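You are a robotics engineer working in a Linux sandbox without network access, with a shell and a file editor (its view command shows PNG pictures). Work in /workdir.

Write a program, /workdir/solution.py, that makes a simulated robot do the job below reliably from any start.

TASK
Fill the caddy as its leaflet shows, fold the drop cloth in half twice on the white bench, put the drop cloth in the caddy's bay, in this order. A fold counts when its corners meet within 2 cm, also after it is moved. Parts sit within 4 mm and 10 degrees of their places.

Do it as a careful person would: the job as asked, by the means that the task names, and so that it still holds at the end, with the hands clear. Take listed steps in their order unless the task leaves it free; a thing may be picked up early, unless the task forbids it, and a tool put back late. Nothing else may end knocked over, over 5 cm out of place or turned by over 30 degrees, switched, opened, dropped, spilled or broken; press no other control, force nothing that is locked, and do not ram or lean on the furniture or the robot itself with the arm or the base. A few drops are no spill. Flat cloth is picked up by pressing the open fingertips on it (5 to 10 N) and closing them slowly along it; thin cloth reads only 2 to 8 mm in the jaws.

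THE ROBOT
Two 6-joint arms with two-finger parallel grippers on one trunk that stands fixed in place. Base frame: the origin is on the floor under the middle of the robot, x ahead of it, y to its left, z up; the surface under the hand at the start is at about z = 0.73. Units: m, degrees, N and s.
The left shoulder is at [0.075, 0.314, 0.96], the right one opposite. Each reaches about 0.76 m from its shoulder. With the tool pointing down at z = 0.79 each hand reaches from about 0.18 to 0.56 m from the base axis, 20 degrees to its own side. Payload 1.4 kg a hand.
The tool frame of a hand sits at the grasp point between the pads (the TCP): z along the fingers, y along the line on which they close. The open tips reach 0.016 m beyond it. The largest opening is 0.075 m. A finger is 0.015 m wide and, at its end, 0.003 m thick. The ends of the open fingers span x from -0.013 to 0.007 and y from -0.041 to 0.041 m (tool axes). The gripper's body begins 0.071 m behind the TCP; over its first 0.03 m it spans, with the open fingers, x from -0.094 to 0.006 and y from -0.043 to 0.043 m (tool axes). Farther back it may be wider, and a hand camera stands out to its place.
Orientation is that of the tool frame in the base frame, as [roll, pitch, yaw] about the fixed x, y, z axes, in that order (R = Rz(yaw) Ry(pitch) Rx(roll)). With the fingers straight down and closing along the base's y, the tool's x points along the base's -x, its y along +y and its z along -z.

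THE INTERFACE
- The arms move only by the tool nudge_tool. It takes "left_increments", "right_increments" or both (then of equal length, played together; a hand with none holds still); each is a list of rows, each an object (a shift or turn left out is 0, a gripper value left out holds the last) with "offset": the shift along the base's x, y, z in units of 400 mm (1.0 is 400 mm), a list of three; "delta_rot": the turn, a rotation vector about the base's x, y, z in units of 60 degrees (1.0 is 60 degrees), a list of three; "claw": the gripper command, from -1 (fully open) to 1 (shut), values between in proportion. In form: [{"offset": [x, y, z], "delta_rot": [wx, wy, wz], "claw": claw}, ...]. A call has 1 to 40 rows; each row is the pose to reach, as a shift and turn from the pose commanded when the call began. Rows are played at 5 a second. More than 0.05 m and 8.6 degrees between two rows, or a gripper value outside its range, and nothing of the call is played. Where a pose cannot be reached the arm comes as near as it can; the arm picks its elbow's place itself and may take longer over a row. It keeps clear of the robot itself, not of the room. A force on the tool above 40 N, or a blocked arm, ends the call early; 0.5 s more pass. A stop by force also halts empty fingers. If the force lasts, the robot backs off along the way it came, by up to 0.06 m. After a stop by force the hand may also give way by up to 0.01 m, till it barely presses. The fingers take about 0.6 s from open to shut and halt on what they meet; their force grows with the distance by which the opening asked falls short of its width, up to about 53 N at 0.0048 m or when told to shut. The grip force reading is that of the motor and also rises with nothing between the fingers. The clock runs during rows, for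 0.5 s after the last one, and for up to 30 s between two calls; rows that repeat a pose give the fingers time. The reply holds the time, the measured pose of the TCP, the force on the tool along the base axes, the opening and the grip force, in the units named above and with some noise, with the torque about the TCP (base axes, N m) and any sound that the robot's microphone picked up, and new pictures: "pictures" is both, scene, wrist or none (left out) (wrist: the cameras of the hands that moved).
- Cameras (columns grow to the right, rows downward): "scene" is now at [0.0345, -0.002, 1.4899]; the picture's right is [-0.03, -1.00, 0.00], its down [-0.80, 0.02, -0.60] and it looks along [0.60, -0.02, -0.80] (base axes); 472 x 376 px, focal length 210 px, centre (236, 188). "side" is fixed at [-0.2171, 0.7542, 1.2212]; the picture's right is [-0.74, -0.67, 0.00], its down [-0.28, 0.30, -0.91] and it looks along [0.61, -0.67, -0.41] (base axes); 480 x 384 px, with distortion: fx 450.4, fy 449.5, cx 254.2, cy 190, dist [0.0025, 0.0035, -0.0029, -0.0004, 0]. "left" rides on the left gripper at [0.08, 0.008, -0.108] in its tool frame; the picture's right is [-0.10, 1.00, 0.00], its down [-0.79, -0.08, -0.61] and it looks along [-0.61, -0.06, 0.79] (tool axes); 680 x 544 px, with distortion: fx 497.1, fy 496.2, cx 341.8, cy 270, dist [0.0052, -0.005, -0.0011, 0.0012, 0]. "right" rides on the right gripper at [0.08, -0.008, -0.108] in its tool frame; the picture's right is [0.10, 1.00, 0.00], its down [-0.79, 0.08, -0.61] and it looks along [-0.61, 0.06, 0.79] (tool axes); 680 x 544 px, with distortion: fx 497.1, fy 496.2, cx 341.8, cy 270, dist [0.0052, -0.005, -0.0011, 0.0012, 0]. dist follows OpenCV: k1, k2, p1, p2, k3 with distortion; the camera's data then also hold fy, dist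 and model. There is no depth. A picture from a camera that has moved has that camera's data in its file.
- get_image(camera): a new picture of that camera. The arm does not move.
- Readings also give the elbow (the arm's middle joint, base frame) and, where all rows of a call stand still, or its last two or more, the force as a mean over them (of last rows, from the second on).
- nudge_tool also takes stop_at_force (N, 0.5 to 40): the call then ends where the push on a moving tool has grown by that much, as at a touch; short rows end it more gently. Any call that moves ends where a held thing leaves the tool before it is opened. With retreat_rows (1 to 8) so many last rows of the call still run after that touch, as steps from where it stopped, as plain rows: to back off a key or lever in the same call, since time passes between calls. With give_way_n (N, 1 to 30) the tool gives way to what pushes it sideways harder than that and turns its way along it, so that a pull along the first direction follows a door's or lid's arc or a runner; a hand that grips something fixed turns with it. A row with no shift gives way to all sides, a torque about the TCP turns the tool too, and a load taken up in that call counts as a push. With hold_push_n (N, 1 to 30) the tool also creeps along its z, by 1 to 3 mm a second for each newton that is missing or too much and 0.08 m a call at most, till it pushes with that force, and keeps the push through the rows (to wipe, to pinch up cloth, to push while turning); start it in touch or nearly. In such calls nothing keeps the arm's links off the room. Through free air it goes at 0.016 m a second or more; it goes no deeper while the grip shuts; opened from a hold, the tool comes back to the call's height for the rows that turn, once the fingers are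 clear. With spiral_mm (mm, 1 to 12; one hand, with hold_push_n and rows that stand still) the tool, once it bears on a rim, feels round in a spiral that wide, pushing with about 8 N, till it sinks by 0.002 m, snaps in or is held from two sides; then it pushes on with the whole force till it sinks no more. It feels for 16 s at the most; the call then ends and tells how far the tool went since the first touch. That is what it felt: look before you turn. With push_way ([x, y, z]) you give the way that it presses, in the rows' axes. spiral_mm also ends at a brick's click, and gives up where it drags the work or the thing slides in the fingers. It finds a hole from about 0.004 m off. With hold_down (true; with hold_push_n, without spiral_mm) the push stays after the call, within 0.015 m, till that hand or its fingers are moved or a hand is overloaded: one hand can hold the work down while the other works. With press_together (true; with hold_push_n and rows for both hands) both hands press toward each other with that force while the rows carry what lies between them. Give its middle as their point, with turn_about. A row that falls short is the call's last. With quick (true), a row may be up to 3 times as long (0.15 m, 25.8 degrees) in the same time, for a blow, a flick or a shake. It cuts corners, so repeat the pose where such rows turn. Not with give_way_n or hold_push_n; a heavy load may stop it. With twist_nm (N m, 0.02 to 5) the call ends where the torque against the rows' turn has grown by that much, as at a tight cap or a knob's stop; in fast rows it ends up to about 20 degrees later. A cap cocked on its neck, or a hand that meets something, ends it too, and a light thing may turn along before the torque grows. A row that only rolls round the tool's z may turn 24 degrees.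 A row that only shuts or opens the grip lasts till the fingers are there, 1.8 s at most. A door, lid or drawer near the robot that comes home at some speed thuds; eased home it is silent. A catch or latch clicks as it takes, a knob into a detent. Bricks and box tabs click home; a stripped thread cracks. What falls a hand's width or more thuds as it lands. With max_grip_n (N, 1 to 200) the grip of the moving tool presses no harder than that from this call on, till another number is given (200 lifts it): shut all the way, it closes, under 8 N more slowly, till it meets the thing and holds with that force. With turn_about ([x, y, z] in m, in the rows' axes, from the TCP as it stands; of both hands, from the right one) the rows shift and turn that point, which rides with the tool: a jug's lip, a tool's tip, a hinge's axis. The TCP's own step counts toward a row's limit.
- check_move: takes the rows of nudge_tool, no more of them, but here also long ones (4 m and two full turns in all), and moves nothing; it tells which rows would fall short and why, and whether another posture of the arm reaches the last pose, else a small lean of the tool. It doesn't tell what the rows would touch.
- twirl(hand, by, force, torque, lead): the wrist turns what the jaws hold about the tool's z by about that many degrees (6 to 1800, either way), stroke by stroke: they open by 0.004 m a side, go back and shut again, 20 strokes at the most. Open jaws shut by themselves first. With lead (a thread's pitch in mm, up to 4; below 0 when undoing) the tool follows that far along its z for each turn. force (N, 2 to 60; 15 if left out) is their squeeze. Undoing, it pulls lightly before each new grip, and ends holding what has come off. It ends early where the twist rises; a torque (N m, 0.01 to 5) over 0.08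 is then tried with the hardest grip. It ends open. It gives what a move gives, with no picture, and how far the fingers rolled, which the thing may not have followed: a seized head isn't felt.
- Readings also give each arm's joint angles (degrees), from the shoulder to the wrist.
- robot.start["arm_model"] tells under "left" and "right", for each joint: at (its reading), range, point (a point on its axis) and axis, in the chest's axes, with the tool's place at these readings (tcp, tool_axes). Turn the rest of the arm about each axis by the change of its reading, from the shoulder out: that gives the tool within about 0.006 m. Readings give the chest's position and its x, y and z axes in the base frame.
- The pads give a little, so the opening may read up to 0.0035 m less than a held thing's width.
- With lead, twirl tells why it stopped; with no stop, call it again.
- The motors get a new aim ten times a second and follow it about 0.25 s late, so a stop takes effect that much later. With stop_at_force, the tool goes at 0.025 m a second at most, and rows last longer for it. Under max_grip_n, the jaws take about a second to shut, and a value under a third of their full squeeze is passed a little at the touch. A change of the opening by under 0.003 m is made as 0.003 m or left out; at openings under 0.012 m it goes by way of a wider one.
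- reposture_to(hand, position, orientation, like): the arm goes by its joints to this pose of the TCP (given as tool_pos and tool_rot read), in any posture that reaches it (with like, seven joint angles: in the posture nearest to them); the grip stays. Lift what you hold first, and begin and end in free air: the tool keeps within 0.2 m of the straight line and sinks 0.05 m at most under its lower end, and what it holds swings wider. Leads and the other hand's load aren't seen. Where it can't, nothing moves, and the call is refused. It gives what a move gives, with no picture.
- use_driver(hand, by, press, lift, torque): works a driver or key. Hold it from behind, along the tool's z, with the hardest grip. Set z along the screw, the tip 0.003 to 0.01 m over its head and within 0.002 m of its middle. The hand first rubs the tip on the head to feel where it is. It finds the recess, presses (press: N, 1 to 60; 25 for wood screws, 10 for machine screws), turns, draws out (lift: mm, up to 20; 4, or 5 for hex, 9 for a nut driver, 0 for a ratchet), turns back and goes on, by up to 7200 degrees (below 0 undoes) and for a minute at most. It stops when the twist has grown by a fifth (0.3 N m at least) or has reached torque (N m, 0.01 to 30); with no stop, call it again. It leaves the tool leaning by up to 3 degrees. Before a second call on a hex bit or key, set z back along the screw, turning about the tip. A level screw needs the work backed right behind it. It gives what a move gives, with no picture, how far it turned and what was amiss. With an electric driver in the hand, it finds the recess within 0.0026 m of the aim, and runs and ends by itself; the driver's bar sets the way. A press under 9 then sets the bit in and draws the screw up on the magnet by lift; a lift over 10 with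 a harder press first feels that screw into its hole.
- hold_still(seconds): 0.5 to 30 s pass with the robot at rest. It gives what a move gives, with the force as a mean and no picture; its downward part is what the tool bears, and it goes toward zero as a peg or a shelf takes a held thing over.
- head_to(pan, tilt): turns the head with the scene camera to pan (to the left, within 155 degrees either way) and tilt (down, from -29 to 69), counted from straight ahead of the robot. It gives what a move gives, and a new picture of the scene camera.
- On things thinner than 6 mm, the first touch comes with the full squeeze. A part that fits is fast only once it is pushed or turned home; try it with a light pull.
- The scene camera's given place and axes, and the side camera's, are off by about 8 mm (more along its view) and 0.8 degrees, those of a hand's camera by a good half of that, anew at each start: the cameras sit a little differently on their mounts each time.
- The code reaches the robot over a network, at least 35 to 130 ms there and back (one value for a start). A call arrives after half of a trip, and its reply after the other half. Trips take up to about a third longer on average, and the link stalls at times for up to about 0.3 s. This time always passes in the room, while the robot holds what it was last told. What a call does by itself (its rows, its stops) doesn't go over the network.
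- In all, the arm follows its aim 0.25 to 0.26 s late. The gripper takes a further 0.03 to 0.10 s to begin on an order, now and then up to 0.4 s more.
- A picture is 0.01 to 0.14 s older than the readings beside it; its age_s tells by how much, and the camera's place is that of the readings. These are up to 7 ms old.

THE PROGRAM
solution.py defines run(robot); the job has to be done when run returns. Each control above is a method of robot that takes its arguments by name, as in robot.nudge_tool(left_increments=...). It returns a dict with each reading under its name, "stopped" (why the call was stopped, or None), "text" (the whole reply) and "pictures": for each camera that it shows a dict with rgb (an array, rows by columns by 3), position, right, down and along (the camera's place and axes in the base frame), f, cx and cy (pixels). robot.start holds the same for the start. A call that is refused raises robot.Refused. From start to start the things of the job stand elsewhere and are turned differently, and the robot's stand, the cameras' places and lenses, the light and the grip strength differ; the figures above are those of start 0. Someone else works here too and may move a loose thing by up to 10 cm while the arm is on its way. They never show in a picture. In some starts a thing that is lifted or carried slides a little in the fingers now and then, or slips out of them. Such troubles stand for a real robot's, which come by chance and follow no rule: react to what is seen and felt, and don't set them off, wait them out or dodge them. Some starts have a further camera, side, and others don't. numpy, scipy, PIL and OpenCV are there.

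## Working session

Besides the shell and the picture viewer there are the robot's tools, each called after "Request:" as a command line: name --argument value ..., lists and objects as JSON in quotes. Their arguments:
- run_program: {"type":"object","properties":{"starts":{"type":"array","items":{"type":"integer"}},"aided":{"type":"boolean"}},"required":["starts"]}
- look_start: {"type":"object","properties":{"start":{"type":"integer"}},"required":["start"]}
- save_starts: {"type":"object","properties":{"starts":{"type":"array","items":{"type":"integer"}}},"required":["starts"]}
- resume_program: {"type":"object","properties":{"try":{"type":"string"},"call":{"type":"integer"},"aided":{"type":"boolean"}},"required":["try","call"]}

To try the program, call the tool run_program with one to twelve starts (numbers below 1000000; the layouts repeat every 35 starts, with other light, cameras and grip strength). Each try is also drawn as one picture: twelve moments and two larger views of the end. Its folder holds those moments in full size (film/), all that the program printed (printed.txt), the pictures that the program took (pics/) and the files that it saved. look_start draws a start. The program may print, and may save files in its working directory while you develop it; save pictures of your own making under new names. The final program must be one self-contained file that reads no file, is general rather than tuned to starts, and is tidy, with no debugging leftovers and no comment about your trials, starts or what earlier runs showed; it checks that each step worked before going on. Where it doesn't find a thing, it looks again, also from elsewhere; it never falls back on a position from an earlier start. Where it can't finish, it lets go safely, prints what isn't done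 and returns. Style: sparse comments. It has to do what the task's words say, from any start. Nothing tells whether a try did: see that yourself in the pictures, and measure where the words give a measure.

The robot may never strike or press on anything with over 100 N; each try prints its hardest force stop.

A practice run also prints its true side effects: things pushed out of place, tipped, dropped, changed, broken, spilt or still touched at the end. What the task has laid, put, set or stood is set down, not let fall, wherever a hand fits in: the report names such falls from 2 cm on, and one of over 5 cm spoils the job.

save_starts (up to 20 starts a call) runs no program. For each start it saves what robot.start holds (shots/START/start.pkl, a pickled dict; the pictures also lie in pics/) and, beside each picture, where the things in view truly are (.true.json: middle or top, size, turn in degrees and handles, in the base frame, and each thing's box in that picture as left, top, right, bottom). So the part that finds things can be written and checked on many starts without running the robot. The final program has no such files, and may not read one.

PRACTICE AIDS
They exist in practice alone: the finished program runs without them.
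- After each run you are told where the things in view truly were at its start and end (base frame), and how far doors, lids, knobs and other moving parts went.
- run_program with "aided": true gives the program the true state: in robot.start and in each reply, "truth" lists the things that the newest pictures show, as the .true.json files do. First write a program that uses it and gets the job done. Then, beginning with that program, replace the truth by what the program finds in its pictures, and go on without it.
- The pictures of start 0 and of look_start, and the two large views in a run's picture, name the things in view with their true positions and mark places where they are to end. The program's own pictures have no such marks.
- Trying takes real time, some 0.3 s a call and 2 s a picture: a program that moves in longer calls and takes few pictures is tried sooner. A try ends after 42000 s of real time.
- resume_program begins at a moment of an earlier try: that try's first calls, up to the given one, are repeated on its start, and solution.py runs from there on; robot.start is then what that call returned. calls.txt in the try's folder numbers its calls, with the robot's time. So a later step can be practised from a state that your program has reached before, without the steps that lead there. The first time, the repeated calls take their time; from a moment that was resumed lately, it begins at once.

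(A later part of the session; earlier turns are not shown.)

```bash
cd /workdir && wc -l src/*.py && cat src/q_fold.py
```

```text
   120 src/a_base.py
   248 src/b_arm.py
   193 src/c_view.py
   266 src/d_marks.py
   171 src/e_world.py
   171 src/f_hands.py
   269 src/g_parts.py
   143 src/h_grasp.py
   322 src/i_fill.py
   114 src/p_cloth.py
   223 src/q_fold.py
  2240 total


# -------------------------------------------------------- folding the cloth

EMPTY, FOUR_LAYERS = 0.0008, 0.0038


class Folder(Filler):
    """Folds the cloth by lifting its middle and draping it, and carries it by its corners."""

    def plan(self, tips, wishes, weights, width, even=()):
        poses, lack = fit_attitudes(self.world, tips, wishes, weights, width, even)
        if lack > 0.016:
            raise Trouble('the hands have no room at the cloth')
        return poses

    def stance(self, wishes, firmness, width, even=()):
        """A pose for each hand's wish of fingertips and attitude."""
        tips = {arm: [tip + 0.03 * UP * (arm in even), tip] for arm, (tip, _) in wishes.items()}
        poses = self.plan(tips, {arm: [wish] * 2 for arm, (_, wish) in wishes.items()}, np.array(firmness), width, even)
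        return {arm: (p[1], R[1]) for arm, (p, R) in poses.items()}

    def locate(self, guess, reach, spots, height, lean=0.0):
        """The cloth near where it is expected. Each hand looks from over its spot along its heading, if need be from elsewhere."""
        for higher, swing in ((0, 0), (0.05, 0.4), (0.05, -0.4)):
            wishes = {arm: (spot + (height + higher) * UP, attitude(heading + swing, lean)) for arm, (spot, heading) in spots.items()}
            with suppress(Trouble):
                goals = self.stance(wishes, 1, OPEN)
                self.travel(goals, openings=dict.fromkeys(goals, OPEN), rest=2, pictures='wrist')
                found, share = find_cloth(guess, [self.picture(arm) for arm in goals], reach)
                report(self, 'located', found, share)  #D
                if share > 0.4:
                    return found
        raise Trouble('the cloth does not lie as it should')

    def press_and_close(self, arms, opening, force):
        for _ in range(3):
            self.send({arm: list(np.linspace(arm.aim, arm.pushing(-force * UP), 4)[1:]) for arm in arms},
                      {arm: min(arm.width, opening) for arm in arms}, max_grip_n=200)
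            note(self, 'pressed', *arms)  #D
            widest = max(arm.width for arm in arms)
            if self.grip(dict.fromkeys(arms, 0), max(2, round(widest / 0.007))) or max(arm.width for arm in arms) < 0.004:
                break
        self.send({arm: list(np.linspace(arm.aim, arm.q + arm.lag[:, 0], 3)) for arm in arms}, dict.fromkeys(arms, 0))
        note(self, 'eased', *arms)  #D

    def pinch(self, spots, opening, lean, force):
        """Press the open fingertips on the cloth and close them along it; a hand that gets none tries again further in."""
        for deeper in (0, 0.004, 0.008):
            wishes = {arm: (spot + deeper * level(heading), attitude(heading, radians(lean))) for arm, (spot, heading) in spots.items()}
            poses = self.stance(wishes, [3, 0.5, 0.5], 0.04, list(wishes))
            openings = dict.fromkeys(poses, opening + deeper / 2)

            def above(height):
                return {arm: arm.raised(p, R, p[2] + height) for arm, (p, R) in poses.items()}

            if not deeper:
                self.travel(above(0.04), openings=openings)
            self.reach(above(0.016), tries=1, openings=openings)
            self.reach(above(0.007), 0.0012, speed=0.25)
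            report(self, 'over', wishes)  #D
            self.move({arm: arm.line([(p - 0.004 * UP, R)]) for arm, (p, R) in poses.items()}, 0.15, free=False)
            self.press_and_close(list(poses), opening + deeper / 2, force)
            self.move({arm: arm.line([pose]) for arm, pose in above(0.008).items()}, 0.25, rest=1)
            report(self, 'pinched', wishes)  #D
            spots = {arm: spot for arm, spot in spots.items() if arm.width < EMPTY}
            if not spots:
                return
        raise Trouble('the fingers get no hold of the cloth')

    def carry(self, poses, stages):
        """Lead the hands through the poses, in stages that each end at a pose and have a speed."""
        first = 1
        for last, speed in stages:
            for _ in range(3):
                arrived = self.move({arm: arm.line(list(zip(p, R))[first:last + 1]) for arm, (p, R) in poses.items()}, speed, rest=2)
                if min(arm.width for arm in poses) < EMPTY:
                    raise Trouble('the cloth has slipped from the fingers')
                if arrived:
                    break
                first += min(last - first, 1 + sum(norm(p[first:last + 1] - arm.pose()[0], axis=1) for arm, (p, _) in poses.items()).argmin())
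            report(self, 'carried', last, poses)  #D
            if max(norm(arm.pose()[0] - p[last]) for arm, (p, _) in poses.items()) > 0.03:
                raise Blocked('the hands were stopped with the cloth')
            first = last + 1

    def drape(self, hang, goal, way, spin, drag):
        """Lift the cloth till it hangs, turn it, and lay it down along way so that the hands end at goal."""
        starts = {arm: present(arm) for arm in self.arms}
        middle = np.mean([tip for tip, _ in starts.values()], 0)
        begin, top = goal - (hang + drag + 0.02) * way, BENCH + hang + 0.024
        bent, end = at_height(begin + 0.04 * way, top - 0.042), at_height(goal, BENCH + 0.009)
        centres = [at_height(middle, z) for z in (middle[2], BENCH + 0.25 * hang, BENCH + 0.65 * hang)]
        centres += [*np.linspace(at_height(middle, top), at_height(begin, top), 4), at_height(begin, top - 0.012), *np.linspace(bent, end, 5)]
        turns = spin * np.clip((np.arange(13) - 3) / 3, 0, 1)
        trailing = np.outer(np.clip((np.arange(13) - 8) / 4, 0, 1), radians(35) * way)
        tips, wishes = {}, {}
        for arm, (tip, (heading, *lean)) in starts.items():
            tips[arm] = centres + about(UP, turns) @ at_height(tip - middle, 0)
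            wishes[arm] = np.c_[heading + turns, (about(UP, turns) @ [*lean, 0] - trailing)[:, :2]]
        weights = np.array([(10, 10, 10)] + [(0.8, 0.4, 0.4)] * 5 + [(1.2, 0.8, 0.8)] * 3 + [(0.8, 0.4, 0.4)] * 4)
        self.carry(self.plan(tips, wishes, weights, 0), ((3, 0.5), (6, 0.5), (8, 0.25), (12, 0.4)))

    def release(self, arms, aside, opening=0.024):
        """Open the fingers and draw them out of the cloth."""
        self.grip(dict.fromkeys(arms, opening), 2)
        paths = {}
        for arm in arms:
            p, R = arm.pose()
            out = p - 0.025 * R[:, 2] + 0.012 * aside
            paths[arm] = arm.line([arm.raised(out, R, out[2] + height) for height in (0.001, 0.05)])
        self.move(paths, 0.4)

    def find_sheet(self):
        self.park(*self.arms)
        view = View(self.call('head_to', pan=0, tilt=56)['pictures']['scene'])
        sheet, share = find_landmark(self.world.sheet, view, radians(np.arange(-24, 25, 4)))
        if share < 0.35 or norm(sheet.place[:2] - self.world.sheet.place[:2]) < 0.04:
            sheet = self.world.sheet
        spots = {arm: (sheet.world([0, 0.135 * arm.side, 0]), sheet.place[2] - arm.side * pi / 2) for arm in self.arms}
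        return self.locate(sheet, 0.05, spots, 0.2)

    def fold_once(self, sheet):
        """Gives the folded cloth as it lies."""
        site = first_site(self.world)
        yaw, way = site.place[2], level(site.place[2])
        self.pinch({arm: (sheet.world([-0.002, (Sheet.HALF[1] - 0.016) * arm.side, 0.001]), sheet.place[2] - arm.side * pi / 2)
                    for arm in self.arms}, 0.042, 15, 6)
        self.drape(0.1855, site.world([0.185, 0, 0]), way, yaw - sheet.place[2], 0.03)
        self.release(self.arms, way)
        self.park(self.right)
        return self.locate(site, 0.06, {self.left: (site.world([-0.02, 0, 0]), yaw)}, 0.17)

    def fold_again(self, half):
        """The left hand keeps hold of the new crease. Gives the folded cloth as it lies."""
        site = second_site(self.world, self.right)
        yaw, way = site.place[2], level(site.place[2] + pi / 2)
        self.pinch({self.left: (half.world([0.015, 0, 0.002]), half.place[2])}, 0.045, 25, 11)
        self.pinch({self.right: (half.world([0.168, 0, 0.003]), half.place[2] + pi)}, 0.044, 25, 10)
        self.drape(0.128, site.world([0.0915, 0.135, 0]), way, yaw - half.place[2], 0.025)
        self.release([self.right], way)
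        return self.locate(site, 0.025, {self.right: (site.world([-0.025, -0.035, 0]), yaw + 0.7)}, 0.1, 0.3)

    def take_corners(self, quarter):
        """The left hand raises the crease till the corners stand up as a flap, and the right takes them by their faces."""
        left, right = self.arms
        corner, (crease, held) = quarter.world([0.004, 0.008, 0]), present(left)
        edge = unit(at_height(crease - 0.012 * level(quarter.place[2]) - corner, 0))
        slant = radians(50)
        heading = bearing(edge) - slant
        base = level(heading)
        length, inset = (crease - corner) @ edge + 0.003, (crease - corner) @ np.cross(edge, UP)
        top = corner + (length * cos(slant) + inset * sin(slant)) * base + (length * sin(slant) - inset * cos(slant) + 0.008) * UP
        spot = corner + 0.034 * base + 0.017 * UP
        poses = self.stance({right: (spot, attitude(heading, radians(45))), left: (top, attitude(heading - 0.3, radians(25), heading + pi))},
                            [[[2]], [[0.6]]], 0.07)
        p, R = poses[right]
        self.travel({right: tip_pose(spot - 0.05 * base + 0.06 * UP, attitude_of(R) - np.r_[0, 0.25 * base[:2]])})
        rising = [tip_pose(crease + t * (top - crease), held + t * wrap(attitude_of(poses[left][1]) - held)) for t in (0.25, 0.5, 0.75, 1)]
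        self.move({left: left.line(rising)}, 0.4)
        self.reach({left: rising[-1]}, tries=1)
        self.reach({right: (p - 0.032 * base + 0.02 * UP, R)}, tries=1)
        for deeper in (0, 0.008, 0.016):
            self.reach({right: (p + deeper * base, R)}, tries=2, speed=0.3, openings={right: OPEN})
            self.grip({right: 0}, 6)
            self.send({right: [right.aim] * 2}, {right: 0})
            report(self, 'corners', deeper)  #D
            if right.width > FOUR_LAYERS:
                break
            self.grip({right: OPEN}, 4)
        else:
            raise Trouble('the fingers do not get all corners of the cloth')
        self.move({left: left.line(rising[-2::-1])}, 0.5)
        self.release([left], edge)
        self.park(left)

    def laying(self, goal):
        """The way on which the right hand hangs the cloth and lays it down at goal, and how awkward that is."""
        tip, (heading, *lean) = present(self.right)
        inward = goal.frame[1] @ unit(np.array([0.18, 0.115, 0]))
        end = goal.world([0.02, 0.033, goal.floor + 0.011])
        begin, hanging = end + 0.182 * inward, BENCH + goal.floor + 0.207
        top = hanging + (0.09 if goal.floor else 0.035)
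        over = at_height(tip + 0.07 * unit(np.r_[lean, 0]), top)
        tips = [*np.linspace(tip, over, 4), *np.linspace(over, at_height(begin, top), 4)[1:]]
        tips += [at_height(begin + t * (end - begin), hanging + drop * (end[2] - hanging))
                 for t, drop in ((0, 0), (0.2, 0.15), (0.5, 0.45), (0.8, 0.78), (1, 1))]
        last = unwound(self.right, end, bearing(inward) + pi / 2)
        keys = [np.r_[heading, lean], np.r_[heading, np.multiply(lean, 0.3)], attitude(last, 0.4, bearing(inward)), attitude(last, 0.8, bearing(inward))]
        wishes = np.stack([np.interp(range(12), (0, 3, 6, 8, 11), np.repeat(column, (1, 1, 2, 1))) for column in np.transpose(keys)], 1)
        weights = np.array([(10, 10, 10)] + [(1, 0.4, 0.4)] * 10 + [(1.5, 1, 1)])
        poses, lack = fit_attitudes(self.world, {self.right: tips}, {self.right: wishes}, weights, 0.01)
        change = wrap(attitude_of(poses[self.right][1][-1]) - wishes[-1])
        return 100 * lack + abs(change[0]) + norm(change[1:]), poses, goal

    def lay(self, *goals):
        """Lay the cloth down at the handiest of the goals, and give that."""
        cost, poses, goal = min((self.laying(goal) for goal in goals), key=lambda option: option[0])
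        log('   GAPS cost %.2f' % cost)  #D
        if cost > 3.5:
            raise Trouble('the hand has no room to lay the cloth down')
        self.carry(poses, ((3, 0.5), (7, 0.5), (11, 0.35)))
        return goal

    def settle_fold(self, quarter):
        """With the corners evened in the hand, lay the cloth flat on the bench and let it relax."""
        self.lay(quarter.shifted([0.01, 0, 0]))
        self.grip({self.right: 0.026}, 2)
        self.call('hold_still', seconds=1.5)
        report(self, 'bench')  #D
        self.grip({self.right: 0}, 3)
        self.send({self.right: [self.right.aim] * 2}, {self.right: 0})
        report(self, 'corners', 'again')  #D

    def stow(self):
        caddy = self.world.caddy
        goal = self.lay(*(Quarter([*caddy.world([0.065 * side, 0.055 - 0.09 * side, 0])[:2], caddy.place[2] + side * pi / 2], Caddy.FLOOR)
                          for side in (1, -1)))
        self.release([self.right], 0 * UP, 0.016)
        report(self, 'bay')  #D
        middle = goal.world([0.09, 0.065, 0])
        heading = bearing(middle - self.right.base)
        return self.locate(goal, 0.04, {self.right: (middle - 0.08 * level(heading), heading)}, 0.2)
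```

```bash
cd /workdir && cat src/a_base.py src/b_arm.py
```

```text
"""Fill the paint caddy, fold the drop cloth twice and lay it in the caddy's bay."""
from contextlib import contextmanager, suppress
from copy import copy
from functools import cache, reduce
from itertools import chain
from typing import NamedTuple

import cv2
import numpy as np
from numpy import cos, pi, radians, sin
from numpy.linalg import norm
from scipy import ndimage
from scipy.optimize import least_squares
from scipy.spatial.transform import Rotation

BENCH = 0.73
EAST, NORTH, UP = np.eye(3)
OPEN = 0.075


class Trouble(Exception):
    """A step could not be done."""


class Blocked(Trouble):
    """The arm did not get where it was sent."""


class Dropped(Exception):
    """What the hand held is gone."""


# ---------------------------------------------------------------- geometry

def turn(vector):
    return Rotation.from_rotvec(vector).as_matrix()


def turn_of(matrix):
    return Rotation.from_matrix(matrix).as_rotvec()


def about(axis, angle):
    angle = np.asarray(angle)[..., None, None]
    cross = np.cross(np.eye(3), axis)
    return np.eye(3) + sin(angle) * cross + (1 - cos(angle)) * (cross @ cross)


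def unit(v):
    return v / np.maximum(norm(v, axis=-1, keepdims=True), 1e-12)


def level(angle):
    """Horizontal unit vectors."""
    return np.stack([cos(angle), sin(angle), np.zeros_like(angle)], -1)


def bearing(v):
    return np.arctan2(v[..., 1], v[..., 0])


def wrap(angle):
    return (angle + pi) % (2 * pi) - pi


def at_height(point, z):
    return np.array([point[0], point[1], z])


def frame_along(axis, side):
    x = unit(np.cross(side, axis))
    return np.c_[x, np.cross(axis, x), axis]


def hand_frame(heading, pitch):
    """Fingers down, then leaning forward by pitch towards heading."""
    return about(UP, heading) @ about(NORTH, pi - pitch)


# -------------------------------------------------------------- kinematics

SHOULDER, UPPER_ARM, FOREARM, WRIST = np.array([[0.02, 0, 0.96], [0, 0, 0.264], [0.245, 0, 0.06], [0.074, 0, 0]])
TOOL_OFFSET = np.array([0.044, 0, 0.1663])
TOOL_AT_ZERO = about(NORTH, pi / 2)
STIFFNESS = np.array([80, 80, 80, 10, 10, 10])
JOINT_LOW = radians([-140, -88, -72, -88, -88, -118])
JOINT_HIGH = radians([140, 118, 85, 88, 88, 118])


def forward(base, q):
    """TCP, tool axes, and a point and an axis for each joint; for one or many postures."""
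    q = np.moveaxis(q, -1, 0)
    swing = about(UP, q[0])
    upper, fore, wrist = (swing @ about(NORTH, angle) for angle in np.cumsum(q[1:4], 0))
    R = wrist @ about(UP, q[4]) @ about(EAST, q[5]) @ TOOL_AT_ZERO
    zero = np.zeros_like(R[..., 0])
    points = base + np.cumsum([zero, swing @ SHOULDER, upper @ UPPER_ARM, fore @ FOREARM, wrist @ WRIST, zero], 0)
    axes = np.array([swing[..., 2], swing[..., 1], swing[..., 1], swing[..., 1], wrist[..., 2], R[..., 2]])
    return points[5] + R @ TOOL_OFFSET, R, points, axes


def inverse(base, p, R):
    """Joint angles for one or many tool poses; the elbow bends past its limit where the arm is too short."""
    centre = p - R @ TOOL_OFFSET - base
    swing = bearing(centre)
    M = about(UP, -swing) @ R @ TOOL_AT_ZERO.T
    dip = np.arctan2(-M[..., 2, 0], M[..., 0, 0])
    r = np.hypot(centre[..., 0], centre[..., 1]) - SHOULDER[0] - WRIST[0] * cos(dip)
    z = centre[..., 2] - SHOULDER[2] + WRIST[0] * sin(dip)
    upper, fore = norm(UPPER_ARM), norm(FOREARM)
    stretch = (r * r + z * z - upper ** 2 - fore ** 2) / (2 * upper * fore)
    bend = np.arccos(np.clip(stretch, -1, 1)) - np.sqrt(np.maximum(stretch - 1, 0))
    lift = np.arctan2(r, z) - np.arctan2(fore * sin(bend), upper + fore * cos(bend))
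    elbow = bend - np.arctan2(FOREARM[0], FOREARM[2])
    return np.stack([swing, lift, elbow, dip - lift - elbow, np.arcsin(np.clip(M[..., 1, 0], -1, 1)),
                     np.arctan2(-M[..., 1, 2], M[..., 1, 1])], -1)


def margins(q):
    return np.minimum(q - JOINT_LOW, JOINT_HIGH - q)


class Arm:
    """One arm: its calibration, and commands that lead each joint by its friction lag."""

    def __init__(self, name, start):
        self.name = name
        self.side = 1 if name == 'left' else -1
        self.base = np.array([0.06, 0.3 * self.side, 0])
        self.offsets, self.shift, self.tilt = np.zeros(6), np.zeros(3), np.zeros(3)
        self.read(start)
        self.aim = self.q.copy()
        self.opening = OPEN
        self.lag = np.stack([np.zeros(6), radians([0.25, 1.1, 0.8, 0.6, 0.7, 0.7])], 1)
        self.lag_cov = np.tile(np.diag(radians([0.3, 0.25]) ** 2), (6, 1, 1))
        camera = start['pictures'][name]
        p, R = forward(self.base, self.q)[:2]
        self.eye = R.T @ (camera['position'] - p), R.T @ camera_axes(camera)
        self.attempt, self.failures, self.shyness = None, [], 0

    @contextmanager
    def wary(self):
        """If the step fails, keep away from the pose that was attempted, and from the trunk if the arm was stopped."""
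        try:
            yield
        except Trouble as trouble:
            log('TROUBLE', trouble)  #D
            self.failures.append(self.attempt)
            self.shyness += 0.005 * isinstance(trouble, Blocked)

    def take_heart(self):
        self.failures, self.shyness = [], 0

    def read(self, reply):
        R = Rotation.from_euler('xyz', reply[self.name + '_tool_rot'], degrees=True).as_matrix()
        self.q = inverse(self.base, np.array(reply[self.name + '_tool_pos']), R)
        self.width = reply[self.name + '_width']
        self.force = np.array(reply[self.name + '_contact_force'])

    @property
    def mount(self):
        """The shift and turn by which the whole arm is off."""
        pivot, R = self.base + 0.96 * UP, turn(self.tilt + [0.002 * self.side, -0.015, 0])
        return pivot - R @ pivot + self.shift, R

    def chain(self, q=None):
        """Like forward, but as the arm truly stands."""
        origin, M = self.mount
        p, R, points, axes = forward(self.base, (self.q if q is None else q) + self.offsets)
        return p @ M.T + origin, M @ R, points @ M.T + origin, axes @ M.T

    def pose(self, q=None):
        return self.chain(q)[:2]

    def joints(self, p, R):
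        origin, M = self.mount
        return inverse(self.base, (p - origin) @ M, M.T @ R) - self.offsets

    def slack(self, p, R):
        """How far the joints stay from their limits, in radians; negative out of reach."""
        return margins(self.joints(p, R)).min(-1)

    def jacobian(self, point):
        """How a point that rides with the tool moves with each joint."""
        _, _, origins, axes = self.chain()
        return np.cross(axes, point - origins).T

    def raised(self, p, R, z):
        """The pose lifted to at least that height, and drawn in as far as the reach demands."""
        if z <= p[2]:
            return p, R
        points = at_height(p, z) - np.outer(np.arange(0, 0.15, 0.005), level(bearing(p - self.base)))
        return points[np.argmax(self.slack(points, R) > 0.03)], R

    def line(self, poses, start=None):
        """Joint path along straight lines through the poses."""
        q = self.q if start is None else start
        path, (p0, R0) = [q[None]], self.pose(q)
        for p, R in poses:
            w = turn_of(R @ R0.T)
            t = np.linspace(0, 1, 2 + int(max(norm(p - p0) / 0.01, norm(w) / 0.04)))[1:, None]
            path.append(self.joints(p0 + t * (p - p0), turn(t * w) @ R0))
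            p0, R0 = p, R
        return self.checked(np.vstack(path))

    def arc(self, pose, start=None):
        """Joint path that turns all joints evenly."""
        q, goal = self.q if start is None else start, self.joints(*pose)
        return self.checked(np.linspace(q, goal, 2 + int(np.abs(goal - q).max() / 0.03)))

    def checked(self, path):
        if (margins(path[1:]) + [0, 0, 0.2, 0, 0, 0]).min() < -0.07:
            raise Trouble(f'the {self.name} hand cannot reach')
        return path

    def effort(self, path):
        """Progress along a joint path, in rows at full speed."""
        p, R = forward(self.base, path)[:2]
        shifts, turns = norm(np.diff(p, axis=0), axis=1), norm(turn_of(R[1:] @ R[:-1].mT), axis=1)
        return np.r_[0, np.cumsum(np.maximum(shifts / 0.04, turns / 0.125) + 1e-6)]

    def lead(self, path):
        """Commands that drag the joints along the path."""
        middle, half = self.lag.T
        aims, aim, q = [], self.aim, self.q
        for goal in path:
            moving = np.abs(goal - q) > 0.08 * half + radians(0.02)
            aim = np.where(moving, goal + middle + half * np.sign(goal - q), aim)
            q = np.where(moving, goal, q)
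            aims.append(np.clip(aim, JOINT_LOW, JOINT_HIGH))
        return aims

    def pushing(self, force):
        """The command with which the fingertips press with this force where they are."""
        p, R, origins, axes = forward(self.base, self.q + self.offsets)
        give = np.cross(axes, p + 0.014 * R[:, 2] - origins) @ force / STIFFNESS
        middle, half = self.lag.T
        return self.q + middle + give + np.clip(give, -half, half)

    def learn(self, before, aims):
        """Update each joint's dead band from the lag that is left after a free move."""
        middle, half = self.lag.T
        q, way = before, np.zeros(6)
        for aim in aims:
            dragged = np.clip(q, aim - middle - half, aim - middle + half)
            way = np.where(np.abs(dragged - q) > 1e-4, np.sign(dragged - q), way)
            q = dragged
        for j in np.flatnonzero(way):
            h = np.array([1, way[j]])
            travel = min(np.abs(self.q - before).max(), 0.5)
            cov = self.lag_cov[j] + np.diag(radians([0.3, 0.15]) ** 2) * (travel + 0.02)
            gain = cov @ h / (h @ cov @ h + radians(0.15) ** 2)
            self.lag[j] += gain * (self.aim[j] - self.q[j] - h @ self.lag[j])
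            self.lag_cov[j] = cov - np.outer(gain, h @ cov)
        self.lag[:, 1] = np.clip(self.lag[:, 1], radians(0.1), radians(2))
        self.lag[:, 0] = np.clip(self.lag[:, 0], *(self.aim - self.q + np.outer([-1.2, 1.2], self.lag[:, 1])))

    def forget_aim(self):
        """The robot has reset its command to about where the arm is."""
        self.aim = self.q.copy()
        self.lag[:, 0] = 0
        self.lag_cov[:] = np.diag(radians([0.6, 0.1]) ** 2)


def camera_axes(picture):
    u, _, vt = np.linalg.svd(np.c_[picture['right'], picture['down'], picture['along']])
    return u @ vt


class Body:
    """Plays joint paths on the robot."""

    def __init__(self, robot):
        self.robot = robot
        self.left, self.right = self.arms = Arm('left', robot.start), Arm('right', robot.start)
        self.reply = robot.start

    def call(self, control, **arguments):
        self.reply = getattr(self.robot, control)(**arguments)
        for arm in self.arms:
            arm.read(self.reply)
        return self.reply

    def send(self, aims, openings=None, **options):
        """One call through the commanded joint angles; steps that are too long are split."""
        poses = {arm: [forward(arm.base, q)[:2] for q in [arm.aim, *aims[arm]]] for arm in aims}
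        count = len(next(iter(aims.values())))
        widths = {arm: np.r_[arm.opening, np.broadcast_to((openings or {}).get(arm, arm.opening), count)] for arm in aims}
        rows = {arm: [] for arm in aims}
        for i in range(count):
            steps = {arm: (way[i + 1][0] - way[i][0], turn_of(way[i + 1][1] @ way[i][1].T)) for arm, way in poses.items()}
            parts = 1 + int(max(max(norm(d) / 0.049, norm(w) / 0.147) for d, w in steps.values()))
            for arm, (d, w) in steps.items():
                p, R = poses[arm][i]
                rows[arm] += [(p + t * d, turn(t * w) @ R, widths[arm][i + 1]) for t in np.arange(1, parts + 1) / parts]
        origin = {arm: poses[arm][0] for arm in aims}
        total = len(next(iter(rows.values())))
        for first in range(0, total, 40):
            arguments = dict(options)
            if first + 40 < total:
                arguments.pop('pictures', None)
            for arm in aims:
                p0, R0 = origin[arm]
                arguments[arm.name + '_increments'] = [
                    {'offset': ((p - p0) / 0.4).tolist(), 'delta_rot': (turn_of(R @ R0.T) * 3 / pi).tolist(),
                     'claw': float(np.clip(1 - 2 * width / OPEN, -1, 1))} for p, R, width in rows[arm][first:first + 40]]
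                origin[arm] = rows[arm][first:first + 40][-1][:2]
            reply = self.call('nudge_tool', **arguments)
            short = [arm for arm in aims if reply['stopped'] or f'{arm.name} hand out of reach' in reply['text']]
            for arm in aims:
                arm.aim, arm.opening = aims[arm][-1], widths[arm][-1]
            for arm in short:
                arm.forget_aim()
            if short:
                return False
        return True

    def move(self, paths, speed=1.0, openings=None, free=True, rest=0, **options):
        """Run joint paths together, easing in and out. False if the robot stopped short."""
        efforts = {arm: arm.effort(path) for arm, path in paths.items()}
        length = max(effort[-1] for effort in efforts.values()) / speed
        pace = [1.0]
        while sum(pace) < length:
            i = np.arange(len(pace) + 1)
            pace = np.minimum(1, np.minimum(0.5 * (i + 1), 0.25 * 2.0 ** i[::-1]))
        t = np.r_[np.cumsum(pace) / sum(pace), np.ones(rest)]
        before = {arm: arm.q for arm in paths}
        aims = {arm: arm.lead(np.stack([np.interp(t * efforts[arm][-1], efforts[arm], joint) for joint in path.T], 1))
                for arm, path in paths.items()}
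        done = self.send(aims, openings, **options)
        if done and free:
            for arm in paths:
                arm.learn(before[arm], aims[arm])
        return done

    def reach(self, goals, within=0.002, tries=3, speed=0.5, **options):
        """Straight to the goal poses, then correct what is left."""
        for _ in range(tries):
            if not self.move({arm: arm.line([pose]) for arm, pose in goals.items()}, speed, **options):
                return False
            goals = {arm: (p, R) for arm, (p, R) in goals.items()
                     if norm(arm.pose()[0] - p) > within or norm(turn_of(arm.pose()[1] @ R.T)) > 10 * within}
            if not goals:
                break
        return True

    def inch(self, arm, *steps, free=True, **options):
        """Turn a few joints by these steps in turn, while their friction holds the others."""
        middle, half = arm.lag.T
        before, q, aims = arm.q, arm.q, []
        for step in steps:
            rows = 2 + int(np.abs(step).max() / 0.015)
            aims += list(q + middle + half * np.sign(step) + np.outer(np.arange(1, rows + 1) / rows, step))
            q = q + step
        done = self.send({arm: aims + aims[-1:]}, **options)
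        if done and free:
            arm.learn(before, aims)
        return done

    def ease(self, *arms):
        """Stop pushing, without moving."""
        return self.send({arm: [arm.q + arm.lag[:, 0]] * 2 for arm in arms})

    def grip(self, openings, rows=1, **options):
        """Change the openings evenly over some rows while the arms stand still."""
        ramps = {arm: np.linspace(min(arm.opening, arm.width) if width < arm.width else arm.width, width, rows + 1)[1:]
                 for arm, width in openings.items()}
        return self.send({arm: [arm.aim] * rows for arm in openings}, ramps, **options)
```

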